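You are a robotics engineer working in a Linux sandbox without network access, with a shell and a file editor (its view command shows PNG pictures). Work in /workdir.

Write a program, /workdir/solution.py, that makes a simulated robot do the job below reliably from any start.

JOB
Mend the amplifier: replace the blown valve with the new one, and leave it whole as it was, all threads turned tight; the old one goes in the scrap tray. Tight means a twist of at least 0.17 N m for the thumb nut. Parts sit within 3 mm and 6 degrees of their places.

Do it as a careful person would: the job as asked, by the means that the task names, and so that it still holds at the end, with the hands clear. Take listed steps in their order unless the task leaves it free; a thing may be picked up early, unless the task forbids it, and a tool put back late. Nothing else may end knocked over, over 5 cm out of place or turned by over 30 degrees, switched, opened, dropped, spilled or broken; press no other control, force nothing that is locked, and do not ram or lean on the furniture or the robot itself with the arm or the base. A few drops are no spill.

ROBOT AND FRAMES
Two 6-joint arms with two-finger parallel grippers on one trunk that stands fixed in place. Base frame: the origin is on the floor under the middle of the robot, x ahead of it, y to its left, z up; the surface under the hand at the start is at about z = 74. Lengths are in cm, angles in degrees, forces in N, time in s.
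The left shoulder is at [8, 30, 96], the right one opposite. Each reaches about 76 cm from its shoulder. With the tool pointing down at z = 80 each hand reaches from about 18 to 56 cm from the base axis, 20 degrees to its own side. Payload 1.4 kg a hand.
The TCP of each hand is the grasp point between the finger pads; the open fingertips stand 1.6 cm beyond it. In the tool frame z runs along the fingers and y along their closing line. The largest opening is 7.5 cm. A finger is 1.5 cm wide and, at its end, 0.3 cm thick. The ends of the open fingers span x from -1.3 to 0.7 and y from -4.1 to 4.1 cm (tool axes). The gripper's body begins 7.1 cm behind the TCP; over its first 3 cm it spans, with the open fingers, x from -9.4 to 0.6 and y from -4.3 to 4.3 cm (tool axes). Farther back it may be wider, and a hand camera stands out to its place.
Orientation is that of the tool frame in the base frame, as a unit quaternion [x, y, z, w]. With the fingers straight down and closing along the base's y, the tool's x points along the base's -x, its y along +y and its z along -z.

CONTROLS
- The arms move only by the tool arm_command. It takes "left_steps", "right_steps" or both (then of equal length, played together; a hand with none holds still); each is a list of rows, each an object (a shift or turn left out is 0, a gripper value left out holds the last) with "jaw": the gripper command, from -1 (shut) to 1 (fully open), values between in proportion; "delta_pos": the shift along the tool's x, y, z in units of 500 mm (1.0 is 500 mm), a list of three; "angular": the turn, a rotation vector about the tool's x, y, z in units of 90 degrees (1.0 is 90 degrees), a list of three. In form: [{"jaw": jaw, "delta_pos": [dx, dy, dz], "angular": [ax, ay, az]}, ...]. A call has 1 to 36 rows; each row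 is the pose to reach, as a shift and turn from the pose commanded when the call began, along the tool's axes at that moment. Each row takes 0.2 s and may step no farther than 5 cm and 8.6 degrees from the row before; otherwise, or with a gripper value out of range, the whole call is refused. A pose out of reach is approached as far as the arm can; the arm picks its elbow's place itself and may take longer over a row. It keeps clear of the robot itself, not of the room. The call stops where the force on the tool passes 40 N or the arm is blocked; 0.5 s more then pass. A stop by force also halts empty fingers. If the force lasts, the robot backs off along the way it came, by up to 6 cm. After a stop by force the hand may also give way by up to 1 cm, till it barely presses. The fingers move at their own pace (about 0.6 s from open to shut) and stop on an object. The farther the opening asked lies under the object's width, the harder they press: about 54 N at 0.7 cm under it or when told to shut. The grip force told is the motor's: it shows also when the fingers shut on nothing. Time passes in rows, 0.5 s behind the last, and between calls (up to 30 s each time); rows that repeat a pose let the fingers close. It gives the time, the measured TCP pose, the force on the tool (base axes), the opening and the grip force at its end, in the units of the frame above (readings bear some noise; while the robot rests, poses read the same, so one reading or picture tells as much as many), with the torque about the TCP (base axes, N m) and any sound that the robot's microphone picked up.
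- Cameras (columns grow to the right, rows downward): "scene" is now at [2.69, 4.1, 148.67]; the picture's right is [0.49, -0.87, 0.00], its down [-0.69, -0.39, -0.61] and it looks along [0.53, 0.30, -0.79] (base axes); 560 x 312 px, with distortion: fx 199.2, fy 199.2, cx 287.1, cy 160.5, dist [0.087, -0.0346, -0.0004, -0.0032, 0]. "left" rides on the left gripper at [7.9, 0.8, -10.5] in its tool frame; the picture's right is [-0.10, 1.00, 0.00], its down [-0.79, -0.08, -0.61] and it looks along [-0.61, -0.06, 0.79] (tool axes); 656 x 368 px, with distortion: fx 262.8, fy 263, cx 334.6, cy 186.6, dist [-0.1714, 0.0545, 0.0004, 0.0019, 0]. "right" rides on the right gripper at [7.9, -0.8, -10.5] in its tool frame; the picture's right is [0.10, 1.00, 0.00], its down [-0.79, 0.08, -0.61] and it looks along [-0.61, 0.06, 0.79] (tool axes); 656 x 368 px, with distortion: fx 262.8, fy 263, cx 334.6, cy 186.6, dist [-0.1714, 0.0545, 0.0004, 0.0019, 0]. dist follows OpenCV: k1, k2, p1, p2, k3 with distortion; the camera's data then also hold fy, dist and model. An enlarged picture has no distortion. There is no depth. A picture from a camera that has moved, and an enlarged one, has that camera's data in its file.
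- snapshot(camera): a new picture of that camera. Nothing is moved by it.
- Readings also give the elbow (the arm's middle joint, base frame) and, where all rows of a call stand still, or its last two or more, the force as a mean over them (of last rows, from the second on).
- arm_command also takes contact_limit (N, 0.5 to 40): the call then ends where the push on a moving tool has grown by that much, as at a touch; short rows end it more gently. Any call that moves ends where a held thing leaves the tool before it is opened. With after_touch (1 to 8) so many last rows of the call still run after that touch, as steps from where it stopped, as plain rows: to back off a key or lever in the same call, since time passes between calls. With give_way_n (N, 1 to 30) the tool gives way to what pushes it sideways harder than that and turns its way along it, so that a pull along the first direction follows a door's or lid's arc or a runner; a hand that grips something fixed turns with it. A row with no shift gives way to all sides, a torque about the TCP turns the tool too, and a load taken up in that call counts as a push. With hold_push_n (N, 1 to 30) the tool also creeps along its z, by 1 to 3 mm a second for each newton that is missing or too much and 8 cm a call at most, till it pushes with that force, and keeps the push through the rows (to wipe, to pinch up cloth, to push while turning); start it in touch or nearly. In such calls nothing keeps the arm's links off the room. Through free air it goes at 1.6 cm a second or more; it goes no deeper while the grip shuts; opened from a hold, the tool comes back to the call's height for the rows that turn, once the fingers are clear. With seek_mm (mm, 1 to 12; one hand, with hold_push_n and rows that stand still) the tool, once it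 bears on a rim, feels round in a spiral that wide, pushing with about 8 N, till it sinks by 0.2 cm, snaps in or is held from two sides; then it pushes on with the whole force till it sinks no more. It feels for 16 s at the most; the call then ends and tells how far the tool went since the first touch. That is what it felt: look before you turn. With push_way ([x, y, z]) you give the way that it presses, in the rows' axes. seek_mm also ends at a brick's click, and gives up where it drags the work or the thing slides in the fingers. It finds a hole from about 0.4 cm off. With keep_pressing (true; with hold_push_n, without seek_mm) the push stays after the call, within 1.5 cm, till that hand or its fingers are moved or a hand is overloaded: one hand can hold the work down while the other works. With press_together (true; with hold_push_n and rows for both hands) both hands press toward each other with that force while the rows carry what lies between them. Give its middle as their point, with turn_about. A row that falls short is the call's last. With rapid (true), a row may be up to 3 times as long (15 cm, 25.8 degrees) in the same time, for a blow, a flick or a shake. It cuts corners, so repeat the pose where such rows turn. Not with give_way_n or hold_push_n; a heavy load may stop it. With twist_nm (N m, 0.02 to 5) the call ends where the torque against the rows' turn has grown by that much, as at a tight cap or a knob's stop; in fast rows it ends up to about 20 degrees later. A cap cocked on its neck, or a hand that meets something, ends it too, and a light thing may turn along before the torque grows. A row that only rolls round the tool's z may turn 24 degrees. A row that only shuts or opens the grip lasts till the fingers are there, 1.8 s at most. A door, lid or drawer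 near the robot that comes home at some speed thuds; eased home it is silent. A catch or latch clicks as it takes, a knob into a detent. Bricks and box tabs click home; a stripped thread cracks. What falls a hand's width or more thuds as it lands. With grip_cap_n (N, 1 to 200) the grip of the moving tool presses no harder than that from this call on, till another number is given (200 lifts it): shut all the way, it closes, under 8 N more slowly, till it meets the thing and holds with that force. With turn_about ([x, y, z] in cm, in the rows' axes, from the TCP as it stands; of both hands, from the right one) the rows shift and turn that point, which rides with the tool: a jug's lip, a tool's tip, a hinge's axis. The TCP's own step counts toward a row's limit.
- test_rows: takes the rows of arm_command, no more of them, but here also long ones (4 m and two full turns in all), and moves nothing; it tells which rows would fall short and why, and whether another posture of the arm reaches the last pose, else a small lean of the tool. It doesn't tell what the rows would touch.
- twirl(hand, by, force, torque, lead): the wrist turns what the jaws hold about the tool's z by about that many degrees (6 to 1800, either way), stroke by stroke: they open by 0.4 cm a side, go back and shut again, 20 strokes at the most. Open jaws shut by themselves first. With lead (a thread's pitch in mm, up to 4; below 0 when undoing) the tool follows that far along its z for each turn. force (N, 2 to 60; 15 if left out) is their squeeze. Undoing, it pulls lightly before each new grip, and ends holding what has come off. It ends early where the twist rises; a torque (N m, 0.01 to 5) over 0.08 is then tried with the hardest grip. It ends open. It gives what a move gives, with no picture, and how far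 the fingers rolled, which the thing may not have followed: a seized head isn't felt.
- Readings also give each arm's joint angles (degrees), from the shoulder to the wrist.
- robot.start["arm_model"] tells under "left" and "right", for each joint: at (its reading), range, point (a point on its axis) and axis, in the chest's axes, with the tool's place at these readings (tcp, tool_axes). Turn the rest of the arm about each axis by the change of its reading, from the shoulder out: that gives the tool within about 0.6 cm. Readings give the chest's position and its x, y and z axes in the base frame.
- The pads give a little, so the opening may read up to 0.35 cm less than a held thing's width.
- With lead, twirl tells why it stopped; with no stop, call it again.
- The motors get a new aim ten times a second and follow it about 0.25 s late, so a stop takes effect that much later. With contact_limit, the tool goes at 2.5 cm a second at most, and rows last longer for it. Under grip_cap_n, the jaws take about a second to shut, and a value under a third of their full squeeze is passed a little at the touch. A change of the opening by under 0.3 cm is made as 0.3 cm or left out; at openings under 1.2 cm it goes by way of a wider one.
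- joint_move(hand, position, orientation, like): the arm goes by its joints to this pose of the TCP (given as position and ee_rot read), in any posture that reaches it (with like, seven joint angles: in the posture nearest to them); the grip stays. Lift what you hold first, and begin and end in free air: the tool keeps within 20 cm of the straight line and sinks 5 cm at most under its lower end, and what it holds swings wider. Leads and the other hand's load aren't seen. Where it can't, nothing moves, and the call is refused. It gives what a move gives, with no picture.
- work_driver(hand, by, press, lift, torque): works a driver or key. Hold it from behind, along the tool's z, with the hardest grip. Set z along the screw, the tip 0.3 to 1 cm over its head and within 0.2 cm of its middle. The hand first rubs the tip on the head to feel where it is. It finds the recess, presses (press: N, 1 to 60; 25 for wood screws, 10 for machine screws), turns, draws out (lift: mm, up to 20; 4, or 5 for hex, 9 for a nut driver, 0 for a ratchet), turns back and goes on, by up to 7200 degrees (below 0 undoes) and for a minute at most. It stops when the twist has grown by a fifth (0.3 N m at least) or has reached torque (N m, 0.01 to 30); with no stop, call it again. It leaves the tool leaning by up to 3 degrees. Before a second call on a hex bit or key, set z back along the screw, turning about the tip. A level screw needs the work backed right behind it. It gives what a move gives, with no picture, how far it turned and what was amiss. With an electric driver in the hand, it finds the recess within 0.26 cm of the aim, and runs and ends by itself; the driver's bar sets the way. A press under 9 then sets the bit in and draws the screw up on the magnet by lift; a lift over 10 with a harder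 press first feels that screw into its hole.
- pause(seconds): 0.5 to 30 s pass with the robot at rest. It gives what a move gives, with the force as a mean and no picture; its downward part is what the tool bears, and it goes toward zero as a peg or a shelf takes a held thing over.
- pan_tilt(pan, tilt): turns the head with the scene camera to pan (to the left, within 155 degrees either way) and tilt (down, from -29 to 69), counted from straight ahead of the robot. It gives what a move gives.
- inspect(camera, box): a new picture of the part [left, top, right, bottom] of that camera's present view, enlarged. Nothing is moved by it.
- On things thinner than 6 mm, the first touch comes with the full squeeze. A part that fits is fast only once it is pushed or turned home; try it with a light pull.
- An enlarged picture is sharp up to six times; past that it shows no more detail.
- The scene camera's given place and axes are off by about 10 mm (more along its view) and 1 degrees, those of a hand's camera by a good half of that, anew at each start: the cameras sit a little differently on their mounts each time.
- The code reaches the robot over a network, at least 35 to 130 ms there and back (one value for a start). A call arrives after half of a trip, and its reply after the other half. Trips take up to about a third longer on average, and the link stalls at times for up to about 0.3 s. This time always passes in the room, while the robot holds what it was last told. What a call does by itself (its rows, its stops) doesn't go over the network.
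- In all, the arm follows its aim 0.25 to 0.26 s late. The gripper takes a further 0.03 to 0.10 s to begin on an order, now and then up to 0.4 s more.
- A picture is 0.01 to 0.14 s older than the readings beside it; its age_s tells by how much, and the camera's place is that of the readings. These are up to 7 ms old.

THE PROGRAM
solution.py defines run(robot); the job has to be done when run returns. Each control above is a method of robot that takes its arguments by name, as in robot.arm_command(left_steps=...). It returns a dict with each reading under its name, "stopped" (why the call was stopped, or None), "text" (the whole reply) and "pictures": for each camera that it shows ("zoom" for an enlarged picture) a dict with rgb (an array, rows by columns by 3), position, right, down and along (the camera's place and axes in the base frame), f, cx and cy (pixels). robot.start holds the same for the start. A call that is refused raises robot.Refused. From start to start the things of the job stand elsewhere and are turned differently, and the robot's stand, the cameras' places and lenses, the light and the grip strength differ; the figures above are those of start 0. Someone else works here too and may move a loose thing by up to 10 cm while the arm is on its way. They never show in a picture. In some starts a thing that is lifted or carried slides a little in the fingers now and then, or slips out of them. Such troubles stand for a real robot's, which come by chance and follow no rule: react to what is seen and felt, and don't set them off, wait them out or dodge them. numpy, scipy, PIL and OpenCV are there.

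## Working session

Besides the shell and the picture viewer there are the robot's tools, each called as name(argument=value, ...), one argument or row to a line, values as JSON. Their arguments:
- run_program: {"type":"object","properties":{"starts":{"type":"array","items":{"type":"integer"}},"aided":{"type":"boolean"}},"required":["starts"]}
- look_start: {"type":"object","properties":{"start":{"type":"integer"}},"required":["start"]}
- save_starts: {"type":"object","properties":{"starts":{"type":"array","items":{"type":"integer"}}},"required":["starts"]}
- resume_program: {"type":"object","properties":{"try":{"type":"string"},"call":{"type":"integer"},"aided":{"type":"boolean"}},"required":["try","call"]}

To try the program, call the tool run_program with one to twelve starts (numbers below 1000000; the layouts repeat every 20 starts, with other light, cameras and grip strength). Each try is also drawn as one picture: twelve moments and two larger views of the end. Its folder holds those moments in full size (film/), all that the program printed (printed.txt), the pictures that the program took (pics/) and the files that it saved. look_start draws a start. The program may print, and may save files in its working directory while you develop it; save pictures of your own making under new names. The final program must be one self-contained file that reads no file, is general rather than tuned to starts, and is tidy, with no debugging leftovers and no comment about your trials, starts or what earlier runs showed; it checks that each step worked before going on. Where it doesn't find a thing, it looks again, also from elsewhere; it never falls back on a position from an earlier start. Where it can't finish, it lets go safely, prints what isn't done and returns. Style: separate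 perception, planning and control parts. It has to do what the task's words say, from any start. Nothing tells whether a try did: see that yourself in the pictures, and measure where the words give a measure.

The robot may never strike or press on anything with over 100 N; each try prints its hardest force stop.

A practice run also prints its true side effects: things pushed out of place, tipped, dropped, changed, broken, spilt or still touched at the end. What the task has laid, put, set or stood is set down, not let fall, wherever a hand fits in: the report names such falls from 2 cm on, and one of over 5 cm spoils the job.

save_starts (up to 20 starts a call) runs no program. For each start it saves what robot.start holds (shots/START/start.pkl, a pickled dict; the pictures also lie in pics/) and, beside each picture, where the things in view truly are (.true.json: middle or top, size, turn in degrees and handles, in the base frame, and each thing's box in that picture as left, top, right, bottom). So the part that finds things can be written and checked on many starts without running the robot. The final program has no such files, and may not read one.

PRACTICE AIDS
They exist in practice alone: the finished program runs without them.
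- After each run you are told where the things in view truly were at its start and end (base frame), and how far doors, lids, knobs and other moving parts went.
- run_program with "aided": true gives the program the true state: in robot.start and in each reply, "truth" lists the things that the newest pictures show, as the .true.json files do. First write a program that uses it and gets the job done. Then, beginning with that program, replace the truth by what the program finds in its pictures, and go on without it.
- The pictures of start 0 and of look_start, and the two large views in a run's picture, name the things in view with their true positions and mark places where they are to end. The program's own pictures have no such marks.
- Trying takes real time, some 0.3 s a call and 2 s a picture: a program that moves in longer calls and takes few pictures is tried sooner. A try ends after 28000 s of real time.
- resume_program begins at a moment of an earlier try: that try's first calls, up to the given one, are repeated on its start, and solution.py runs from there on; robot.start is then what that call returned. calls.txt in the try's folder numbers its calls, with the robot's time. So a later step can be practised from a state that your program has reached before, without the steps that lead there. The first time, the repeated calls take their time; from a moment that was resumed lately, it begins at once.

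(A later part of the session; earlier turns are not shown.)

```bash
cd /workdir/dev; sed -n 1,330p p7_plan.py
```

```text
# =============================================================================
# Planning: grasps
# =============================================================================

def pinch_at(height, heading, tilt):
    """Tool poses that pinch a thing's z axis at a height."""
    return tool_pose(np.multiply.outer(height, UP), heading, tilt) @ shift(-PINCH)


def fingertips_at(height, heading, tilt):
    """Tool poses that pinch a thing's z axis with the fingertips reaching down to a height."""
    tools = pinch_at(0.0, heading, tilt)
    tips = apply(tools, [(0.72, 0, 1.37), (-0.48, 0, 1.55)])
    return raised(tools, height - tips[..., 2].min(-1))


def backed_off(tool, distance):
    """The tool drawn back as steeply as it can be without its fingers sweeping sideways."""
    closing = tool[..., :3, 1]
    return shift(distance * unit(UP - closing[..., 2:] * closing)) @ tool


def valve_grasps():
    rings = ((5.5, np.arange(15, 106, 15)), (4.1, np.arange(45, 106, 15)), (2.1, np.arange(30, 166, 15)))
    return np.concatenate([pinch_at(height, 0, np.r_[tilts, -tilts]) for height, tilts in rings])


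def all_round(heights, headings, steepest, spins):
    """Pinches of a thing's z axis at every tilt, deep and shallow, in rows of those alike but for a spin."""
    grasps = pinch_at(*combinations(heights, headings, np.arange(-steepest, steepest + 1, 5)))
    return turn_z(np.arange(0, 360, 360 / spins)) @ np.concatenate([grasps, grasps @ shift(0, 0, -0.3)])[:, None]


@dataclass
class Handling:
    """How a part is gripped and put on the amplifier."""

    grasps: np.ndarray  # tool poses in the part's frame
    rescues: np.ndarray  # many more of them, for a part that lies badly
    width: float        # between the fingers
    force: float        # of the grip
    lift: float         # rise that frees it from the amplifier
    catches: tuple      # heights over its seat at which it may catch on the way down
    capture: float      # how far off it may be and still go on
    spins: bool = False  # its turn about its own axis does not matter
    snaps: bool = False  # it needs a firm push
    slides: float = 0.0  # below this height it may be slid about to find its way

    @property
    def opening(self):
        return self.width + 1.35


VALVE_HANDLING = Handling(valve_grasps(), all_round((2.1, 4.1, 5.8), 0, 150, 72),
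                          3.0, 25, 7.5, (1.35,), 0.25, spins=True, snaps=True)
HANDLING = {
    "thumb nut": Handling(fingertips_at(0.35, 0, np.arange(10, 36, 5)), all_round(0.8, 0, 180, 72),
                          2.4, 30, 4.0, (1.3,), 0.12, spins=True),
    "guard cage": Handling(pinch_at(11.9, *combinations((-90, 90), np.arange(-30, 41, 10))), all_round(11.9, 90, 55, 2),
                           4.8, 200, 13.5, (9.6, 1.6), 0.2, slides=3.0),
    "keeper bar": Handling(fingertips_at(0.18, *combinations((0, 180), np.arange(-20, 36, 5))), all_round(0.6, 0, 55, 2),
                           1.75, 35, 5.0, (3.1, 1.8), 0.13, slides=4.0),
    "valve shield": Handling(pinch_at(7.3, *combinations(np.arange(0, 360, 15), (10, 20, 30))), all_round(6.5, 0, 120, 72),
                             4.05, 30, 13.0, (2.9, 1.45), 0.25, snaps=True),
    "blown valve": VALVE_HANDLING,
    "new valve": VALVE_HANDLING,
}
HOVER = 4.5


@dataclass
class Place:
    """The poses that a thing may have somewhere, and the rise that takes it clear of there."""

    poses: np.ndarray
    lift: float = HOVER
    costs: np.ndarray = 0.0
    steepest: float = 180.0


@dataclass
class Hold:
    """A hand with one of a thing's grasps."""

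    hand: str
    grasp: int


@dataclass
class Transfer:
    """The holds that take a thing from one pose to another, and what that costs."""

    holds: list
    start: np.ndarray
    end: np.ndarray
    cost: float


def other_hand(hand):
    return HANDS[1 - HANDS.index(hand)]


def strain(margin):
    """The cost of working near the joints' limits."""
    return np.where(margin > 3, 0.012 * np.maximum(25 - margin, 0) ** 2, np.inf)


def crowding(room):
    """The cost of working near other things."""
    return np.where(room > 0.2, 8 * np.maximum(1.2 - room, 0) ** 2, np.inf)


def hand_balls(opening):
    return np.vstack([finger_balls(opening), LINK_BALLS[6]])


def keep_off(radii):
    """How far the centres of balls keep from things. Fingertips may come nearer than the rest."""
    return radii - 0.35 * (radii < 0.45)


def over_table(tools, rows):
    """Whether balls that ride with the tool stay clear of the table."""
    return (tools[..., 2, :3] @ rows[:, :3].T + tools[..., 2, 3:] - keep_off(rows[:, 3])).min(-1) > TABLE + 0.2


# =============================================================================
# Planning: room and routes
# =============================================================================

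class Space:
    """What one arm has to keep clear of."""

    def __init__(self, world, hand, without=(), extra=()):
        self.hand, self.table, self.calibration = hand, world.table, world.calibration
        self.bodies = [(np.eye(4), TRUNK), *extra] + [
            (thing.pose, thing.bulk) for thing in world.present()
            if thing not in without and thing.carrier is not world.arms[hand]]

    def distance(self, points):
        """How far points are from things other than the table."""
        flat = points.reshape(-1, 3)
        distance = self.table.distance(flat) + 0.3
        for pose, solids in self.bodies:
            local, corners = apply(inverse(pose), flat), corners_of(solids)
            near = np.flatnonzero(((local > corners.min(0) - 11) & (local < corners.max(0) + 11)).all(1))
            for solid in solids if len(near) else ():
                distance[near] = np.minimum(distance[near], solid.distance(local[near]))
        return distance.reshape(points.shape[:-1])

    def room_at(self, joints, opening, load=np.zeros((0, 4))):
        """The arm's least clearance in each posture."""
        centres, radii = arm_balls(self.hand, joints, opening, load)
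        distance = np.minimum(self.distance(centres), centres[..., 2] - TABLE)
        return (distance - keep_off(radii)).min(-1)

    def room(self, tools, opening, load=np.zeros((0, 4))):
        return self.room_at(solve_arm(self.hand, tools)[0], opening, load)

    def room_to_work(self, tools, opening, lift):
        """The least room on the way to each tool pose and away from it."""
        passed = [backed_off(tools, back) for back in (0, 1.5, HOVER)] + [raised(tools, lift)]
        return np.min([self.room(poses, opening) for poses in passed], axis=0)

    def margin(self, tools, lift):
        passed = (tools, raised(tools, lift), backed_off(tools, min(lift, HOVER)))
        return np.min([self.calibration.margin(self.hand, poses) for poses in passed], axis=0)

    def vias(self, ends):
        """Poses to go by: above and behind both ends, and high in front of the shoulder."""
        base = arm_base(self.hand)
        outward = (ends[:, :3, 3] - base) * [1, 1, 0]
        near = [shift(rise * UP - pull * unit(outward)) @ ends
                for pull, rise in zip(*combinations((0, 7, 15), (0, 5, 11, 19))) if pull or rise]
        bearings, reach, rise, tilt = combinations(np.linspace(*bearing(outward), 3), (30, 42), (8, 18), (25, 60))
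        high = shift(base) @ turn_z(bearings) @ tool_pose(np.column_stack([reach, 0 * reach, rise]), 0, tilt)
        vias = np.concatenate([*near, ends @ shift(0, 0, -7), high])
        return vias[self.calibration.margin(self.hand, vias) > 2]

    def route(self, start, goal, opening, load, wanted):
        """Tool poses from start to goal, closer together where there is less room, or None."""
        ends = np.array([start, goal])
        joints = solve_arm(self.hand, np.concatenate([ends, self.vias(ends)]))[0]
        weighted = joints * (0.7, 0.7, 0.6, 0.4, 0.3, 0.2)
        end_room, legs = self.room_at(joints[:2], opening, load), {}

        def leg(a, b):
            count = int(np.linalg.norm(weighted[a] - weighted[b])) + 2
            postures = np.linspace(joints[a], joints[b], count)
            tools, room = arm_frames(self.hand, postures)[-1], self.room_at(postures, opening, load)
            needed = (end_room - 0.25 + 0.12 * cdist(tools[:, :3, 3], ends[:, :3, 3])).min(1)
            return (tools, room) if (room >= np.minimum(wanted, needed)).all() else None

        lengths = cdist(weighted, weighted) + 4
        for _ in range(400):
            previous = dijkstra(lengths, indices=0, return_predecessors=True)[1]
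            if previous[1] < 0:
                break
            nodes = [1]
            while nodes[0]:
                nodes.insert(0, previous[nodes[0]])
            for pair in zip(nodes, nodes[1:]):
                legs[pair] = legs.get(pair) or leg(*pair)
                if legs[pair] is None:
                    lengths[pair] = lengths[pair[::-1]] = np.inf
                    break
            else:
                return [tool for pair in zip(nodes, nodes[1:]) for tool in paced(*legs[pair])]
        return None


def paced(tools, room):
    """Every so many of a path's poses, so that each makes one row."""
    chosen, last = [], tools[0]
    for tool, following, space in zip(tools[1:], tools[2:], room[1:]):
        distance, angle = gap(last, following)
        if distance > np.clip(space, 1.5, 4.6) or angle > 7.8:
            chosen.append(tool)
            last = tool
    return chosen + [tools[-1]]


# =============================================================================
# Planning: passing a valve from hand to hand
# =============================================================================

class HandOvers:
    """Which grasps of a valve can follow each other, and where."""

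    SPINS, BACK, COST = np.arange(0, 360, 30), 6.0, 14.0

    def __init__(self, calibration, handling):
        self.calibration, self.handling = calibration, handling
        x, y, z, heading, slope = combinations((33, 41), (-12, 0, 12), (100, 109), self.SPINS, np.arange(15, 180, 30))
        middles = shift(x, y, z) @ turn_z(heading) @ turn_y(slope) @ shift(0, 0, -4)
        self.poses = middles[:, None] @ turn_z(self.SPINS)
        grasps = handling.grasps
        self.strain = {hand: np.array([self.strain_of(hand, self.poses @ grasp) for grasp in grasps]) for hand in HANDS}
        self.crowding = np.full((len(grasps), len(grasps), len(self.SPINS)), np.inf)
        heights = apply(grasps, PINCH)[:, 2]
        for a, b in np.argwhere(heights[:, None] > heights + 1.9):
            self.crowding[a, b] = crowding(self.room_between(grasps[a], turn_z(self.SPINS) @ grasps[b]) - 0.25)
            self.crowding[b, a] = np.roll(self.crowding[a, b, ::-1], 1)

    def strain_of(self, hand, tools):
        margins = [self.calibration.margin(hand, tools @ shift(0, 0, -back)) for back in (0, self.BACK)]
        return strain(np.minimum(*margins) - 3)

    def room_between(self, first, seconds):
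        """The least gap between two hands at the valve, also while either backs away."""
        rows = hand_balls(self.handling.opening - 0.5)
        rooms = []
        for back_a, back_b in ((0, 0), (2.5, 0), (0, 2.5)):
            a = apply(first @ shift(0, 0, -back_a), rows[:, :3])
            b = apply(seconds @ shift(0, 0, -back_b), rows[:, :3])
            gaps = cdist(b.reshape(-1, 3), a).reshape(len(b), len(a), len(a)) - rows[:, 3] - rows[:, 3:]
            rooms.append(gaps.min((1, 2)))
        return np.min(rooms, axis=0)

    def table(self):
        """The cost of passing between each grasp of the left hand and each of the right."""
        costs = np.full(self.crowding.shape, np.inf)
        for a, b, k in np.argwhere(np.isfinite(self.crowding)):
            both = self.strain["left"][a] + np.roll(self.strain["right"][b], -k, axis=1)
            costs[a, b, k] = np.partition(both.ravel(), 8)[8] + self.crowding[a, b, k] + self.COST
        return costs.min(2)

    def choices(self, giver, taker, in_hand):
        """The giver's poses and the taker's turns about the valve, the best first."""
        costs = self.strain_of(giver.hand, self.poses @ inverse(in_hand))[..., None] + np.stack(
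            [np.roll(self.strain[taker.hand][taker.grasp], -k, axis=1) + self.crowding[giver.grasp, taker.grasp, k]
             for k in range(len(self.SPINS))], -1)
        costs += 0.1 * (self.poses[..., 2, 3, None] - 100)
        for index in np.argsort(costs, axis=None)[:min(300, np.isfinite(costs).sum())]:
            middle, spin, k = np.unravel_index(index, costs.shape)
            yield self.poses[middle, spin], turn_z(self.SPINS[k])


# =============================================================================
# Planning: shifting a thing that lies badly
# =============================================================================

@dataclass
class Rescue:
    """A way to take a thing just as it lies. `grasp` holds once the fingers have squared it."""

    cost: float
    hand: str
    grasp: np.ndarray
    tool: np.ndarray
    opening: float


class Rescuer:
    """Finds how to take a thing that no usual grasp suits, and where to leave it handier."""

    TILTS = np.arange(-35, 76, 5)

    def __init__(self, world, thing, without=()):
        self.world, self.thing, self.handling = world, thing, HANDLING[thing.name]
        self.spaces = {hand: Space(world, hand, [thing, *without]) for hand in HANDS}

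    def endings(self, grasps):
        """The thing on the table for each grasp and tilt of the tool, and how far from upright that is."""
        poses = tool_pose((0, 0, 0), 0, self.TILTS) @ inverse(grasps)[:, None]
        poses = raised(poses, TABLE + 0.3 - apply(poses, corners_of(self.thing.solids))[..., 2].min(-1))
        off = np.abs(angle_between(poses[..., :3, 2], UP)[..., None] - self.thing.slopes)
        costs = np.where(off < 16, (off / 6) ** 2 + self.thing.slopes / 2, np.inf).min(-1)
        return poses, np.where(over_table(poses @ grasps[:, None], hand_balls(self.handling.opening)), costs, np.inf)

    def pinches(self, hand, skew):
        """The best few rescues by a hand whose fingers are turned by `skew` against the thing."""
        grasps, space, opening = self.handling.rescues, self.spaces[hand], self.handling.opening + 0.04 * abs(skew)
        tools = self.thing.pose @ grasps
        points = tools[..., :3, :3] @ PINCH + tools[..., :3, 3]
        tools = shift(points) @ turn_z(skew) @ shift(-points) @ tools
        shallow = np.arange(len(grasps)) >= len(grasps) / 2
        costs = 12 * tools[..., 2, 1] ** 2 + (self.endings(grasps[:, 0])[1].min(1) + 2 * shallow + (skew / 7) ** 2)[:, None]
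        usable = np.isfinite(costs) & (np.abs(tools[..., 2, 1]) < 0.6) & over_table(tools, hand_balls(opening))
        grasps, tools, costs = grasps[usable], tools[usable], costs[usable]
        costs += strain(space.margin(tools, HOVER))
        best = np.argsort(costs)[:min(600, np.isfinite(costs).sum())]
        if not len(best):
            return []
        costs = costs[best] + crowding(space.room_to_work(tools[best], opening, HOVER))
        return [Rescue(costs[i], hand, grasps[best[i]], tools[best[i]], opening)
                for i in np.argsort(costs)[:5] if np.isfinite(costs[i])]
```

```bash
cd /workdir/dev; sed -n 330,620p p7_plan.py
```

```text
    def rescues(self):
        found = [one for hand in HANDS for skew in (0, -12, 12, -24, 24) for one in self.pinches(hand, skew)]
        return sorted(found, key=lambda one: one.cost)

    def place(self, hand, grasp):
        """Poses on bare table, with room around them and within easy reach of a hand."""
        table, size = self.world.table, bounding_ball(self.thing.solids)[1]
        points = table.points[::3, ::3].reshape(-1, 3)
        room = np.minimum(table.lookup(table.free(), points, 0), self.spaces[hand].distance(points + 2 * UP)) - size
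        reach = np.linalg.norm((points - arm_base(hand))[:, :2], axis=1)
        costs = (0.3 * np.maximum(6 - room, 0) ** 2 + ((reach - 43) / 7) ** 2
                 + 0.15 * np.linalg.norm(points - self.thing.middle(), axis=1))
        best = np.argsort(np.where(room > 0, costs, np.inf))[:min(60, (room > 0).sum()):3]
        (poses,), (ending_costs,) = self.endings(grasp[None])
        spot, heading, tilt = combinations(best, np.arange(0, 360, 15), np.flatnonzero(np.isfinite(ending_costs)))
        spot, tilt = spot.astype(int), tilt.astype(int)
        return Place(shift(points[spot] - TABLE * UP) @ turn_z(heading) @ poses[tilt], costs=costs[spot] + ending_costs[tilt])


# =============================================================================
# Planning: the moves of the job
# =============================================================================

class Planner:
    def __init__(self, world):
        self.world, self.calibration = world, world.calibration
        self.spots = {}

    @cached_property
    def hand_overs(self):
        return HandOvers(self.calibration, VALVE_HANDLING)

    @cached_property
    def passing(self):
        """Cheapest costs and predecessors between all holds of a valve, the left hand's first."""
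        table = self.hand_overs.table()
        none = np.full(table.shape, np.inf)
        return dijkstra(np.block([[none, table], [table.T, none]]), return_predecessors=True)

    @staticmethod
    def rest_pose(hand):
        return shift(arm_base(hand)) @ turn_z(55 * SIDE[hand]) @ tool_pose((30, 0, 6), 0, 20)

    def space_and_load(self, arm):
        """What an arm has to keep clear of right now, and balls for what it carries."""
        space = Space(self.world, arm.hand, extra=[self.world.arm_body(self.world.arms[other_hand(arm.hand)])])
        thing = self.world.load(arm)
        if thing is None:
            return space, np.zeros((0, 4))
        return space, np.column_stack([apply(thing.offset, thing.balls[:, :3]), thing.balls[:, 3]])

    def route(self, arm, goal, opening, wanted):
        if self.calibration.margin(arm.hand, goal) < 0.5:
            return None
        space, load = self.space_and_load(arm)
        routes = (space.route(arm.pose, goal, opening, load, wanted / part) for part in (1, 2, 6))
        return next(filter(None, routes), None)

    def way_out(self, arm):
        """The nearest pose with some room, straight above or behind the hand."""
        space, load = self.space_and_load(arm)
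        rises = np.arange(0, 15.0, 2)
        tools = np.concatenate([raised(arm.pose, rises), arm.pose @ shift(0, 0, -rises[:5])])
        room = space.room(tools, arm.opening, load)
        worth = np.minimum(room, 2.5) - 0.04 * np.r_[rises, 2 * rises[:5]]
        return tools[np.argmax(np.where(self.calibration.margin(arm.hand, tools) > 0.5, worth, -np.inf))]

    def opening(self, hand, thing, tool):
        """How far to open a hand for a grasp: wider than needed where there is room."""
        space, needed = Space(self.world, hand, [thing]), HANDLING[thing.name].opening
        tools = np.array([backed_off(tool, back) for back in (0, 1.5, 3)])
        return next((needed + more for more in (1.0, 0.5) if space.room(tools, needed + more).min() > 0.8), needed)

    def pressing(self, part):
        """The hold, and the part's pose for it, that suit a firm push best."""
        place, grasps = self.whereabouts(part), HANDLING[part.name].grasps
        place.lift = HOVER + 1
        costs, poses = np.hstack([self.options(Space(self.world, hand, [part]), part, grasps, place) for hand in HANDS])
        best = costs.argmin()
        if not np.isfinite(costs[best]):
            return None
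        return Hold(HANDS[best // len(grasps)], best % len(grasps)), place.poses[int(poses[best])]

    def viewpoints(self, hand, target, distances, room, count):
        """Tool poses, as unlike each other as may be, whose camera looks down at a point."""
        heading, tilt, distance = combinations(np.arange(0, 360, 15), np.arange(-10, 46, 7), distances)
        attitudes = tool_pose((0, 0, 0), heading, tilt)
        cameras = attitudes @ CAMERA_MOUNT[hand]
        tools = shift(target - cameras[:, :3, 3] - distance[:, None] * cameras[:, :3, 2]) @ attitudes
        costs = strain(self.calibration.margin(hand, tools) - 4) + 0.25 * distance + 6 * cameras[:, 2, 2]
        usable = np.isfinite(costs)
        usable[usable] = Space(self.world, hand).room(tools[usable], 7.5) > room
        tools, costs, chosen = tools[usable], costs[usable], []
        joints, novelty = solve_arm(hand, tools)[0], np.full(len(tools), 90.0)
        for _ in range(min(count, len(tools))):
            chosen.append(np.argmin(costs - 0.08 * novelty))
            novelty = np.minimum(novelty, np.linalg.norm(joints - joints[chosen[-1]], axis=1))
        return tools[chosen]

    def seat(self, part, steepest=41.0):
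        handling = HANDLING[part.name]
        spins = turn_z(np.arange(0, 360, 10) if handling.spins else np.zeros(1))
        return Place(self.world.chassis.pose @ part.seat @ spins, handling.lift, steepest=steepest)

    def socket(self):
        """The new valve's seat, for any hand that can put it in."""
        return self.seat(self.world.new_valve, 76.0)

    def whereabouts(self, thing):
        """The `Hold` that a thing is in, or the place from which it can be taken."""
        if thing.carrier in self.world.arms.values():
            return Hold(thing.carrier.hand, thing.grasp)
        handling = HANDLING[thing.name]
        poses = thing.pose @ turn_z(np.arange(0, 360, 5) if handling.spins else np.zeros(1))
        return Place(poses, handling.lift, steepest=41.0) if self.world.fitted(thing) else Place(poses)

    def in_tray(self):
        """A valve on the tray's floor, lying or with one end raised a little."""
        x, heading, slope, spin = combinations((-1.5, 0, 1.5), np.arange(0, 360, 20), (62, 76, 90, 104),
                                               np.arange(0, 360, 20))
        poses = shift(x, 0, 0) @ turn_z(heading) @ turn_y(slope) @ shift(0, 0, -4) @ turn_z(spin)
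        corners = apply(poses, corners_of(self.world.old_valve.solids))
        room = ((6.1, 4.6) - np.abs(corners[..., :2])).min((1, 2))
        poses = self.world.tray.pose @ raised(poses, TRAY_FLOOR - corners[..., 2].min(1))
        costs = crowding(room - 0.5) + np.abs(slope - 90) / 6
        return Place(poses[np.isfinite(costs)], costs=costs[np.isfinite(costs)])

    def options(self, space, thing, grasps, place):
        """For each grasp, the cost and the index of the pose that suits it best at a place."""
        tools, opening = place.poses @ grasps[:, None], HANDLING[thing.name].opening
        tilt, slant = angle_between(tools[..., :3, 2], -UP), np.abs(tools[..., 2, 1])
        costs = place.costs + 12 * slant ** 2 + np.abs(tilt - 12) / (8 if place.steepest < 180 else 30)
        possible = (tilt < place.steepest) & over_table(tools, LINK_BALLS[6])
        costs[possible] += strain(space.margin(tools[possible], place.lift))
        costs[~possible] = np.inf
        order = np.argsort(costs + np.random.default_rng(0).exponential(1.0, costs.shape), axis=1)
        checked = np.zeros(costs.shape, bool)
        np.put_along_axis(checked, order[:, :max(40, 400 // len(grasps))], True, axis=1)
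        checked &= np.isfinite(costs)
        if checked.any():
            costs[checked] += crowding(space.room_to_work(tools[checked], opening, place.lift))
        costs[~checked] = np.inf
        return costs.min(1), costs.argmin(1)

    def transfer(self, thing, goal, without=(), liked=None):
        """The best way to take a thing from where it is to a place, or None."""
        source = self.whereabouts(thing)
        grasps, held = HANDLING[thing.name].grasps.copy(), isinstance(source, Hold)
        holds = [Hold(hand, grasp) for hand in HANDS for grasp in range(len(grasps))]
        spaces = [Space(self.world, hand, (thing, *without)) for hand in HANDS]
        if held:
            grasps[source.grasp] = inverse(thing.offset)
            first = np.where([hold == source for hold in holds], 0, np.inf)
        else:
            first, starts = np.hstack([self.options(space, thing, grasps, source) for space in spaces])
            first -= [6 * (hold == liked) for hold in holds]
        last, ends = np.hstack([self.options(space, thing, grasps, goal) for space in spaces])
        between, previous = np.where(np.eye(len(holds)), 0, np.inf), None
        if HANDLING[thing.name] is VALVE_HANDLING and (first + last).min() > first.min() + last.min() + HandOvers.COST:
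            between, previous = self.passing
        totals = first[:, None] + between + last
        a, b = np.unravel_index(totals.argmin(), totals.shape)
        if not np.isfinite(totals[a, b]):
            return None
        chain = [b]
        while chain[0] != a:
            chain.insert(0, previous[a, chain[0]])
        start = thing.pose if held else source.poses[int(starts[a])]
        return Transfer([holds[i] for i in chain], start, goal.poses[int(ends[b])], totals[a, b])

    def rescue(self, thing):
        """A way to take a thing, unless it is in a hand, and the pose to leave it in; or None."""
        rescuer, arm = Rescuer(self.world, thing), thing.carrier
        for rescue in [Rescue(0, arm.hand, inverse(thing.offset), arm.pose, 0)] if arm else rescuer.rescues()[:12]:
            place = rescuer.place(rescue.hand, rescue.grasp)
            if len(place.poses):
                (cost,), (index,) = self.options(rescuer.spaces[rescue.hand], thing, rescue.grasp[None], place)
                if np.isfinite(cost):
                    return rescue, place.poses[index]
        return None

    def hand_over(self, thing, giver, taker):
        """The valve's pose for the giver, and the same turned for the taker's grasp."""
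        grasp, opening = VALVE_HANDLING.grasps[taker.grasp], VALVE_HANDLING.opening
        giver_space, taker_space = (Space(self.world, hold.hand, [thing]) for hold in (giver, taker))
        for pose, spin in self.hand_overs.choices(giver, taker, thing.offset):
            giving, taking = (tool @ shift(0, 0, np.array([0, -HandOvers.BACK]))
                              for tool in (pose @ inverse(thing.offset), pose @ spin @ grasp))
            if min(giver_space.room(giving, opening).min(), taker_space.room(taking, opening).min()) < 3:
                continue
            (a, radii), (b, _) = (arm_balls(hold.hand, solve_arm(hold.hand, tools[0])[0], opening - 0.5)
                                  for hold, tools in ((giver, giving), (taker, taking)))
            if (cdist(a, b) - radii - radii[:, None] - 1.5 * (np.maximum(radii, radii[:, None]) > 3.5)).min() > 0.2:
                return pose, spin
        return None

    def strokes(self, nut, hold=None):
        """The hold and the widest sweep of turns (low, high) in which a nut can be worked."""
        handling, spins, best = HANDLING[nut.name], np.arange(0, 720, 5), None
        poses = self.world.chassis.pose @ nut.seat @ turn_z(spins[:72])
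        for option in [hold] if hold else [Hold(hand, i) for hand in HANDS for i in range(len(handling.grasps))]:
            space, tools = Space(self.world, option.hand, [nut]), poses @ handling.grasps[option.grasp]
            margin = space.margin(tools, 1.0)
            usable = margin > np.clip(margin.max() / 3, 4, 12)
            usable[usable] = space.room(tools[usable], handling.opening) > 0.2
            runs, count = ndimage.label(np.tile(usable, 2))
            for sweep in (spins[runs == label] for label in range(1, count + 1)):
                tools = self.world.chassis.pose @ nut.seat @ turn_z(sweep.mean()) @ handling.grasps[option.grasp]
                worth = min(np.ptp(sweep), 220) - 2 * angle_between(tools[:3, 2], -UP)
                if np.ptp(sweep) >= 50 and space.margin(tools, HOVER) > 3 and (best is None or worth > best[0]):
                    best = worth, option, sweep[0], sweep[-1]
        return best and best[1:]

    def fetching_arm(self):
        """Balls where an arm will be when it picks up the new valve."""
        world, valve = self.world, self.world.new_valve
        if not valve.known or valve.carrier is not None:
            return None
        parts = [*world.covers, world.old_valve]
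        plan = self.transfer(valve, self.socket(), parts)
        ways = [(plan.holds[0].hand, plan.start @ VALVE_HANDLING.grasps[plan.holds[0].grasp])] if plan else [
            (rescue.hand, rescue.tool) for rescue in Rescuer(world, valve, parts).rescues()]
        return next((Balls(*arm_balls(hand, solve_arm(hand, tool)[0], 7.5)) for hand, tool in ways), None)

    def hold_for(self, part):
        """The hold in which a cover comes off the amplifier."""
        world = self.world
        if not world.fitted(part):
            return Hold(part.carrier.hand, part.grasp)
        if part in world.nuts:
            return (self.strokes(part) or [None])[0]
        outer, grasps = world.covers[:world.covers.index(part) + 1], HANDLING[part.name].grasps
        costs = np.array([self.options(Space(world, hand, outer), part, grasps, self.seat(part))[0] for hand in HANDS])
        side, grasp = np.unravel_index(costs.argmin(), costs.shape)
        return Hold(HANDS[side], grasp)

    def allot_spots(self):
        """Choose a spot on the bare table for each cover that is not lying there yet."""
        world, table, centre = self.world, self.world.table, self.world.chassis.pose[:3, 3]
        free = table.free()
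        points = table.points[::2, ::2][(free > 2)[::2, ::2]]
        points = points[np.linalg.norm(points - centre, axis=1) < 42]
        lattice = (shift(points)[:, None] @ turn_z(np.arange(0, 360, 15))).reshape(-1, 4, 4)
        fetching_arm, taken, self.spots = self.fetching_arm(), [], {}
        for part in (world.cage, world.shield, world.bar, *world.nuts):
            hold = None if part.carrier is None else self.hold_for(part)
            if hold is None:
                continue
            space, grasp = Space(world, hold.hand, [part], taken), HANDLING[part.name].grasps[hold.grasp]
            footprint = part.balls[part.balls[:, 2] == part.balls[0, 2]]
            room = table.lookup(free, apply(lattice, footprint[:, :3]), 0).min(1) - footprint[0, 3]
            poses, room = lattice[room > 0.6], room[room > 0.6]
            costs = strain(space.margin(poses @ grasp, HOVER) - 3)
            poses, room, costs = (values[np.isfinite(costs)] for values in (poses, room, costs))
            centres = apply(poses, footprint[:, :3])
            room = np.minimum(room, space.distance(centres).min(1) - footprint[0, 3])
            costs += 0.6 * np.maximum(4.5 - room, 0) ** 2 + 0.12 * np.linalg.norm(poses[:, :3, 3] - centre, axis=1)
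            costs += np.abs(solve_arm(hold.hand, poses @ grasp)[0][:, 5]) / 90
            if fetching_arm:
                tops = (centres + UP * np.ptp(part.balls[:, 2])).reshape(-1, 3)
                costs += 5 * np.clip(7 - fetching_arm.distance(tops).reshape(centres.shape[:2]).min(1), 0, 5)
            place = Place(poses[room > 0.6], costs=costs[room > 0.6])
            if len(place.poses):
                cost, index = self.options(space, part, grasp[None], place)
                if np.isfinite(cost[0]):
                    self.spots[part] = place.poses[index[0]]
                    taken.append((self.spots[part], part.bulk))

    def spot(self, part):
        spins = turn_z(np.arange(0, 360, 15) if HANDLING[part.name].spins else np.zeros(1))
        return Place(raised(self.spots[part], 0.4) @ spins) if part in self.spots else None


class HoleSearch:
    """Where a hole may be, given the tries that have missed it."""

    def __init__(self, centre, capture):
        offsets = np.column_stack(combinations(*[np.linspace(-4, 4, 25) * capture] * 2))
        square = (offsets ** 2).sum(1) / capture ** 2
        self.points, self.capture = centre + offsets, capture
        self.belief = np.exp(-square / 1.5) + 0.05 * np.exp(-square / 10)

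    def reached_from(self, points):
        return np.exp(-(cdist(points, self.points) / self.capture) ** 4)

    def best(self):
        return self.points[np.argmax(self.reached_from(self.points) @ self.belief)]

    def missed(self, aimed, touched):
        self.belief *= (1 - [[0.4], [0.8]] * self.reached_from([aimed, touched])).prod(0)
```

```bash
cd /workdir/dev; cat p5_control.py; cat p1_arm.py; cat hooks.py; cat x_drop.py
```

```text
# =============================================================================
# Control: the robot's calls, and moves to true poses
# =============================================================================

class Trouble(Exception):
    """A step did not work."""


class Rig:
    """The robot, its latest readings and its cameras."""

    def __init__(self, robot):
        self.robot, self.readings = robot, dict(robot.start)
        self.lenses, self.sounds = dict(robot.start["pictures"]), ""
        self.calibration = Calibration()
        self.arms = {hand: Arm(self, hand) for hand in HANDS}

    def call(self, name, **arguments):
        before = {hand: arm.joints for hand, arm in self.arms.items()}
        try:
            reply = getattr(self.robot, name)(**arguments)
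        except self.robot.Refused as refusal:
            raise Trouble(f"the robot refused {name}: {refusal}") from refusal
        self.readings.update(reply)
        self.sounds += str(reply.get("heard") or "")
        for hand, arm in self.arms.items():
            if np.abs(arm.joints - before[hand]).max() > 0.15:
                self.calibration.arm_moved(hand, arm.joints - before[hand])
        return reply

    def place_view(self, view):
        view.pose = self.calibration.true_camera(view.camera, view.reported, view.joints)
        return view

    def camera(self, camera):
        if camera == "scene":
            return self.calibration.true_camera(camera, camera_pose(self.lenses[camera]), None)
        return self.arms[camera].pose @ self.calibration.mount[camera]

    def picture(self, camera, points=None, margin=8):
        """A view of the whole field, or enlarged to some base-frame points."""
        lens = self.lenses[camera]
        size = np.array(lens["rgb"].shape[1::-1], float)
        low, high = np.zeros(2), size
        if points is not None:
            local = apply(inverse(self.camera(camera)), points)
            flat = np.clip(local[:, :2] / np.maximum(local[:, 2:], 1), -1.5, 1.5)
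            k1, k2 = lens.get("dist", (0, 0))[:2]
            square = (flat ** 2).sum(1, keepdims=True)
            pixels = lens["f"] * flat * (1 + k1 * square + k2 * square ** 2) + [lens["cx"], lens["cy"]]
            low, high = np.clip(pixels.min(0) - margin, 0, size), np.clip(pixels.max(0) + margin, 0, size)
            half = size * np.clip(((high - low) / size).max(), 1 / 6, 1) / 2
            middle = np.clip((low + high) / 2, half, size - half)
            low, high = middle - half, middle + half
        picture = self.call("inspect", camera=camera, box=[int(v) for v in np.rint(np.r_[low, high])])["pictures"]["zoom"]
        view = View(picture)
        view.camera, view.joints = camera, self.arms[camera].joints if camera in HANDS else None
        return self.place_view(view)

    def overview(self, pan):
        """Turn the head and take a picture of its whole field."""
        self.call("pan_tilt", pan=pan, tilt=57.0)
        self.lenses["scene"] = self.call("snapshot", camera="scene")["pictures"]["scene"]
        return self.picture("scene")


class Arm:
    """One arm. Poses given to it are true ones; `aim` is what its motors were last told."""

    OPEN = 7.5
    STIFFNESS = np.array([80, 80, 80, 10, 10, 10])  # N m per radian

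    def __init__(self, rig, hand):
        self.rig, self.hand = rig, hand
        self.aim = self.read
        self.droop = np.zeros(6)

    def reading(self, name):
        return np.array(self.rig.readings[f"{self.hand}_{name}"], float)

    @property
    def read(self):
        return shift(self.reading("position")) @ turn(Rotation.from_quat(self.reading("ee_rot")).as_rotvec())

    @property
    def joints(self):
        q, side = self.reading("joint angles"), SIDE[self.hand]
        return np.array([-side * q[0], q[1], q[3], q[4], side * (q[5] - 90), -side * q[6]])

    @property
    def true_joints(self):
        return self.joints + self.rig.calibration.joint_errors(self.hand)

    @property
    def pose(self):
        return self.rig.calibration.true_tool(self.hand, self.read, self.joints)

    @property
    def opening(self):
        return float(self.reading("width"))

    def aim_for(self, pose):
        return self.aim_at(self.rig.calibration.joints_for(self.hand, pose) + self.droop)

    def aim_at(self, joints):
        return arm_frames(self.hand, np.clip(joints, JOINT_RANGE[:, 0] + 0.5, JOINT_RANGE[:, 1] - 0.5))[-1]

    def play(self, aims, opening=None, **options):
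        """Send motor poses as rows. Returns False if a limit on the twist ended them."""
        for first in range(0, len(aims), 36):
            rows = []
            for aim in aims[first:first + 36]:
                twist = to_twist(inverse(self.aim) @ aim)
                rows.append({"delta_pos": (twist[:3] / 50).tolist(), "angular": (twist[3:] * 2 / np.pi).tolist()})
                if opening is not None:
                    rows[-1]["jaw"] = float(np.clip(2 * opening / self.OPEN - 1, -1, 1))
            reply = self.rig.call("arm_command", **{self.hand + "_steps": rows}, **options)
            self.aim = self.read if reply["stopped"] or "out of reach" in reply["text"] else aim
            if "torque grew" in str(reply["stopped"]):
                return False
            if reply["stopped"]:
                raise Trouble(f"the {self.hand} arm was stopped ({reply['stopped']})")
        return True

    def follow(self, poses, step=3.5, opening=None, rest=0, **options):
        """Go through true poses on straight lines, at most `step` cm a row."""
        aims, last = [], self.aim
        for pose in poses:
            goal = self.aim_for(pose)
            twist = to_twist(inverse(last) @ goal)
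            distance, angle = gap(last, goal)
            count = max(1, int(np.ceil(max(distance / step, angle / 8.2))))
            aims += [last @ from_twist(twist * (i + 1) / count) for i in range(count)]
            last = goal
        self.play(aims + aims[-1:] * rest, opening, **options)

    def move(self, pose, **options):
        self.follow([pose], **options)

    def settle(self, pose, point=(0, 0, 0), distance=0.07, angle=0.5, tries=5):
        """Nudge the joints against their friction till a point of the tool is where `pose` has it."""
        for _ in range(tries):
            now = self.pose
            if np.linalg.norm(apply(now, point) - apply(pose, point)) < distance and gap(now, pose)[1] < angle:
                return
            calibration = self.rig.calibration
            missing = calibration.joints_for(self.hand, pose) - calibration.joints_for(self.hand, now)
            told = solve_arm(self.hand, self.aim)[0] + 0.9 * missing
            self.droop = np.clip(told - calibration.joints_for(self.hand, pose), -1.5, 1.5)
            self.play([self.aim_at(told)])

    def relax(self):
        """Stop pressing on whatever the hand touches."""
        self.droop = np.zeros(6)
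        self.move(self.pose, step=0.5)

    def push(self, pose, point, force):
        """Press down with a force at a base-frame point, without letting the tool leave `pose`."""
        joints = self.rig.calibration.joints_for(self.hand, pose)
        torques = joint_twists(self.hand, joints).T @ np.r_[-force * UP, np.cross(point, -force * UP)] / 100
        told = np.linspace(solve_arm(self.hand, self.aim)[0], joints + np.degrees(torques / self.STIFFNESS), 5)
        self.play([self.aim_at(joints) for joints in told[[1, 2, 3, 4, 4, 4]]])

    def close(self, force):
        self.play([self.aim], 0, grip_cap_n=force)

    def open(self, opening):
        """Open the fingers, and wait till they have let go."""
        for _ in range(3):
            self.play([self.aim], opening)
            if self.opening > opening - 0.45:
                return
        raise Trouble(f"the {self.hand} hand does not open")

    def grips(self, width, slack=0.5):
        return abs(self.opening - width) < slack and self.reading("gripper_force") > 4


# =============================================================================
# Arm kinematics. Joints: base yaw, shoulder, elbow, wrist pitch, wrist yaw, roll.
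# =============================================================================

HANDS = ("left", "right")
SIDE = {"left": 1, "right": -1}
UPPER_ARM, FOREARM, WRIST_LINK, HAND_LENGTH, CRANK = 26.4, (6.0, 24.5), 7.4, 16.63, 4.4
JOINT_RANGE = np.array([[-148, 173], [-88, 118], [2, 175], [-88, 88], [-88, 88], [-118, 118]], float)


def arm_base(hand):
    return np.array([6.0, 30.0 * SIDE[hand], 96.0])


def arm_frames(hand, joints):
    """The frames behind the six joints, then the tool's."""
    yaw, shoulder, elbow, pitch, swing, roll = np.moveaxis(joints, -1, 0)
    links = (shift(arm_base(hand)) @ turn_z(yaw),
             shift(2, 0, 0) @ turn_y(shoulder),
             shift(0, 0, UPPER_ARM) @ turn_y(elbow),
             shift(-FOREARM[0], 0, FOREARM[1]) @ turn_y(pitch),
             shift(0, 0, WRIST_LINK) @ turn_x(-swing),
             turn_z(roll),
             shift(CRANK, 0, HAND_LENGTH))
    return list(itertools.accumulate(links, np.matmul))


def joint_twists(hand, joints):
    """Base-frame twist of the hand per radian of each joint, as columns."""
    axes = ((2, 1), (1, 1), (1, 1), (1, 1), (0, -1), (2, 1))
    return np.column_stack([sign * adjoint(f)[:, 3 + axis]
                            for f, (axis, sign) in zip(arm_frames(hand, joints), axes)])


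def solve_arm(hand, tool):
    """Joint angles for a tool pose, and the stretch that the arm has left (cm)."""
    wrist = apply(tool, (-CRANK, 0, -HAND_LENGTH)) - arm_base(hand)
    yaw = bearing(wrist)
    local = turn_z(-yaw) @ tool
    pitch = wrap(np.degrees(np.arctan2(local[..., 0, 2], local[..., 2, 2])) - 120) + 120
    swing = np.degrees(np.arcsin(np.clip(local[..., 1, 2], -1, 1)))
    roll = bearing((turn_x(swing) @ turn_y(-pitch) @ local)[..., :3, 0])
    out = np.hypot(wrist[..., 0], wrist[..., 1]) - 2 - WRIST_LINK * np.sin(np.radians(pitch))
    up = wrist[..., 2] - WRIST_LINK * np.cos(np.radians(pitch))
    a, b, span = UPPER_ARM, np.hypot(*FOREARM), np.hypot(out, up)
    bend = np.arccos(np.clip((span ** 2 - a * a - b * b) / (2 * a * b), -1, 1))
    shoulder = np.degrees(np.arctan2(out, up) - np.arctan2(b * np.sin(bend), a + b * np.cos(bend)))
    elbow = np.degrees(bend + np.arctan2(*FOREARM))
    return np.stack([yaw, shoulder, elbow, pitch - shoulder - elbow, swing, roll], -1), a + b - span


def limit_margin(joints):
    return np.minimum(joints - JOINT_RANGE[:, 0], JOINT_RANGE[:, 1] - joints).min(-1)


def tool_pose(point, heading, tilt=0.0, lean=0.0):
    """The tool at `point`: fingers down, then tilted toward `heading` and leaned about it."""
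    return shift(point) @ turn_z(heading) @ turn_x(lean) @ turn_y(180 - np.asarray(tilt))


# ---- development hooks ----
import base64, pickle, sys, time, traceback, zlib
np.set_printoptions(precision=2, suppress=True, linewidth=190)
LOG, VIEWS, DEPTH, JOB = [], [], [0], []
TRACE = []
def note(*a):
    t = JOB[0].rig.readings.get('time_s', 0)
    TRACE.append('%4d %6.1f ' % (len(LOG) + BASE[0], t) + '  ' * DEPTH[0] + ' '.join(map(str, a)))
    with open('trace.txt', 'a') as f: f.write(TRACE[-1] + '\n')
BASE = [0]
_call = Rig.call
def _logged(self, name, **k):
    r = _call(self, name, **k)
    LOG.append((name, k, {a: b for a, b in r.items() if a != 'pictures'}))
    if r.get('stopped'): note('!! stopped:', r['stopped'])
    if 'out of reach' in r.get('text', ''): note('!! OUT OF REACH', [l for l in r['text'].split('\n') if 'out of reach' in l][0][50:200])
    if r.get('heard'): note('heard', r['heard'])
    return r
Rig.call = _logged
_pic = Rig.picture
def _logpic(self, camera, *a, **k):
    v = _pic(self, camera, *a, **k); v.n = len(LOG) + BASE[0]
    W = JOB[0].world
    VIEWS.append(dict(n=v.n, jpg=cv2.imencode('.png', v.rgb.astype(np.uint8))[1], f=v.f, centre=v.centre, pose=v.pose.copy(), reported=v.reported, camera=camera, joints=v.joints,
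        tools={h: a.pose for h, a in self.arms.items()}, openings={h: a.opening for h, a in self.arms.items()}, amp=self.calibration.amplifier, mount=dict(self.calibration.mount),
        truth=LOG[-1][2].get('truth'), state=get_state(JOB[0], False), readings={a: b for a, b in self.readings.items() if a not in ('pictures', 'truth', 'text', 'arm_model')}))
    return v
Rig.picture = _logpic
def tw(T):
    t = to_twist(T); return np.r_[t[:3], np.degrees(t[3:])]
def truth_of(name):
    for _, _, r in LOG[:-3:-1]:
        found = [t for t in r.get('truth') or [] if t['name'] == name and 'centre' in t]
        if found: return found
    return []
MID = {'thumb nut': 0.65, 'guard cage': 6.3, 'keeper bar': 0.4, 'valve shield': 4.4, 'blown valve': 4.0, 'new valve': 4.0, 'scrap tray': 1.5, 'valve stand': 0.9}
def versus(thing):
    if thing is None or thing.name not in MID or thing.offset is None or (thing.carrier is not None and not JOB[0].world.chassis.known): return ''
    mine = apply(thing.pose, (0, 0, MID[thing.name])); ts = truth_of(thing.name)
    if not ts: return '%s at %s' % (thing.name, mine)
    t = min(ts, key=lambda t: np.linalg.norm(mine - t['centre']))
    return '%s at %s err %s tilt %.1f/%s' % (thing.name, mine, mine - t['centre'], angle_between(thing.pose[:3, 2], UP), t.get('tilt'))
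def brief(x):
    if isinstance(x, Thing): return x.name
    if isinstance(x, Arm): return x.hand
    if isinstance(x, Hold): return '%s%d' % (x.hand[0], x.grasp)
    if isinstance(x, Transfer): return '>'.join(map(brief, x.holds)) + ' cost %.1f' % x.cost
    if isinstance(x, Rescue): return '%s cost %.0f open %.1f pinch %s tilt %.0f' % (x.hand, x.cost, x.opening, apply(x.grasp, PINCH), angle_between(x.tool[:3, 2], -UP))
    if isinstance(x, Fit): return 'fit %.2f/%.0f' % (x.support, x.amount)
    if isinstance(x, View): return 'view%d' % x.n
    if isinstance(x, np.ndarray) and x.shape == (4, 4): return '@%s' % np.round(x[:3, 3], 1)
    if isinstance(x, (tuple, list)): return '(' + ','.join(map(brief, x[:4])) + ')'
    if isinstance(x, (float, np.floating)): return '%.2f' % x
    if isinstance(x, (int, str, bool, np.integer, np.bool_, type(None), np.ndarray)): return str(x)
    return '.'
def traced(cls, name, enter=True, check=False):
    if not hasattr(cls, name): return
    f = getattr(cls, name)
    def g(self, *a, **k):
        head = name + '(' + ', '.join(map(brief, a)) + ')'; t0 = time.process_time()
        if enter: note(head)
        DEPTH[0] += 1
        try: r = f(self, *a, **k)
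        finally: DEPTH[0] -= 1
        thing = next((x for x in a if isinstance(x, Thing)), None); cpu = time.process_time() - t0
        if not enter or check: note('  ->' if enter else head + ' ->', brief(r) if r is not None or not check else '', versus(thing) if check else '', 'cpu %.1f' % cpu if cpu > 1.5 and not enter else '')
        return r
    setattr(cls, name, g)
for n in 'wake prepare take_off scrap fit_part fit_nut finish recover back_off give_up calibrate survey unscrew bring hand_over press_home check_seated screw_down'.split(): traced(Repair, n)
for n in 'grasp lift set_down mate rescue'.split(): traced(Repair, n, True, True)
for n in 'sight sight_load release find_in find_near look_closely'.split(): traced(Repair, n, False, True)
for n in 'travel'.split(): traced(Repair, n, False)
for n in 'observe_amplifier fit_fingers fit_resting fit_gripped fit_seated tray_is_filled'.split(): traced(World, n, False)
for n in 'transfer strokes pressing allot_spots rescue'.split(): traced(Planner, n, False)
for n in 'is_tight comes_off'.split(): traced(Wrench, n, False)
traced(HoleSearch, 'missed', False)
def _fitting(name):
    f = getattr(Fitting, name)
    def g(self, *a):
        f(self, *a); note(name, brief(a), '->', np.r_[self.place()[0], self.place()[1]], 'F', self.arm.reading('contact_force'), [(t['centre'], t['tilt']) for t in truth_of(self.part.name) if np.linalg.norm(self.part.middle() - t['centre']) < 4])
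    setattr(Fitting, name, g)
for n in ('wiggle', 'lower'): _fitting(n)
_close = Arm.close
def _closed(self, force):
    _close(self, force); note('close', force, 'width %.2f grip %.1f' % (self.opening, self.reading('gripper_force')))
Arm.close = _closed
_push = Arm.push
def _pushed(self, pose, point, force):
    _push(self, pose, point, force); note('push', force, 'moved', tw(inverse(pose) @ self.pose)[3:], self.pose[:3, 3] - pose[:3, 3], 'F', self.reading('contact_force'))
Arm.push = _pushed
_stroke = Wrench.stroke
def _stroked(self, *a, **k):
    e = apply(self.arm.pose, PINCH) - apply(self.tool(), PINCH)
    r = _stroke(self, *a, **k); note('stroke', brief(a), 'off', e, 'w %.2f tz %.2f' % (self.arm.opening, self.arm.reading('torque')[2]), [(t['centre'][2], t['yaw'], t['tilt']) for t in truth_of('thumb nut') if np.linalg.norm(self.nut.middle() - t['centre']) < 3], 'h %.2f' % self.height); return r
Wrench.stroke = _stroked
_bias = Repair.learn_bias
def _biased(self, arm, part):
    _bias(self, arm, part); note('bias', tw(part.bias), versus(part))
Repair.learn_bias = _biased
_init = Trouble.__init__
def _troubled(self, *a):
    _init(self, *a); note('!! TROUBLE', *a)
Trouble.__init__ = _troubled
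def everything(W): return [W.chassis, *W.covers, W.old_valve, W.new_valve, W.tray, W.stand]
def get_state(J, table=True):
    W, g = J.world, J.rig; T = everything(W)
    def who(c): return c.hand if isinstance(c, Arm) else 'chassis' if c is W.chassis else None if c is None else 'cal'
    import copy
    return dict(cal=copy.deepcopy(g.calibration.__dict__), aims={h: (a.aim, a.droop) for h, a in g.arms.items()},
        things=[({k: v for k, v in t.__dict__.items() if k in ('known', 'offset', 'grasp', 'bias')}, who(t.carrier), t in W.things) for t in T],
        spots={T.index(t): p for t, p in J.planner.spots.items()}, holds={T.index(t): (h.hand, int(h.grasp)) for t, h in J.holds.items()},
        table={k: getattr(W.table, k).astype(np.uint8) for k in ('bare', 'beyond', 'tops', 'bound', 'heights') if hasattr(W.table, k)} if table else None,
        lenses={k: {a: (b if a != 'rgb' else b.shape) for a, b in v.items()} for k, v in g.lenses.items()})
def set_state(J, d):
    W, g = J.world, J.rig; T = everything(W); g.calibration.__dict__.update(d['cal'])
    for h, a in g.arms.items(): a.aim, a.droop = d['aims'][h]
    for t, (v, c, present) in zip(T, d['things']):
        t.__dict__.update(v); t.carrier = {'chassis': W.chassis, 'cal': g.calibration, None: None, **g.arms}[c]
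    W.things = [t for t, x in zip(T, d['things']) if x[2]]
    J.planner.spots = {T[i]: p for i, p in d['spots'].items()}; J.holds = {T[i]: Hold(*h) for i, h in d['holds'].items()}
    g.lenses = {k: {a: (b if a != 'rgb' else np.zeros(b, np.uint8)) for a, b in v.items()} for k, v in d['lenses'].items()}
    if d['table']:
        for k, v in d['table'].items(): setattr(W.table, k, v.astype(bool if k in ('bare', 'beyond') else float))
        if 'heights' in d['table']:
            empty = W.table.heights[..., None] <= np.arange(W.table.distances.shape[2])
            if not empty.all(): W.table.distances = ndimage.distance_transform_edt(empty, (0.5, 0.5, 1))
RESUME, LAST, PATIENCE = None, 99, 99
class Enough(Exception): pass
def run(robot):
    if RESUME: robot.start.setdefault('pictures', {})
    J = Repair(Rig(robot)); JOB.append(J); steps = J.steps(); first = 0; STATES = {}
    if RESUME:
        first, BASE[0], d = pickle.loads(zlib.decompress(base64.b64decode(RESUME))); set_state(J, d)
    def wrapped(i, step):
        def f(thing):
            if i not in STATES: STATES[i] = (i, len(LOG) + BASE[0], get_state(J)); note('== step', i)
            if sum('TROUBLE' in l for l in TRACE) > PATIENCE: raise Enough()
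            step(thing)
        return f
    J.steps = lambda: [(l, wrapped(i, s), t) for i, (l, s, t) in enumerate(steps)][first:LAST + 1]
    try:
        undone = J.run(); print('undone:', undone, 'time', J.rig.readings['time_s'])
        STATES[LAST + 1] = (LAST + 1, len(LOG) + BASE[0], get_state(J))
    except Enough: print('enough')
    except Exception:
        note(traceback.format_exc()); print(traceback.format_exc()[-200:])
    pickle.dump((LOG, VIEWS, STATES), open('log.pkl', 'wb'))
def _exp(self, nut):
    self.unscrew(nut); rng = np.random.default_rng(int(self.world.chassis.pose[0, 3] * 10))
    for k in range(4):
        arm = nut.carrier; self.planner.allot_spots(); pose = self.planner.spots[self.world.cage]
        tool = raised(pose @ inverse(nut.offset), 0); 
        cands = [raised(pose, (6, 9, 12, 7, 10)[k]) @ turn_z(a) @ turn_y(b) @ inverse(nut.offset) for a in range(0, 360, 15) for b in ((35, -35, 30, -30) if k % 2 == 0 else (15, -15))]
        cands = [c for c in cands if self.calibration.margin(arm.hand, c) > 8 and Space(self.world, arm.hand).room(c[None], 5)[0] > 1.5]
        self.travel(arm, cands[rng.integers(len(cands))]); arm.open(5); note('== DROP', k)
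        self.rig.call('pause', seconds=2)
        for attempt in range(4):
            try:
                self.recover(nut); note('found', versus(nut)); self.bring(nut, lambda: self.planner.seat(nut)); self.sight_load(nut.carrier, nut); break
            except Trouble: pass
        else: raise Enough()
Repair.take_off = _exp
```

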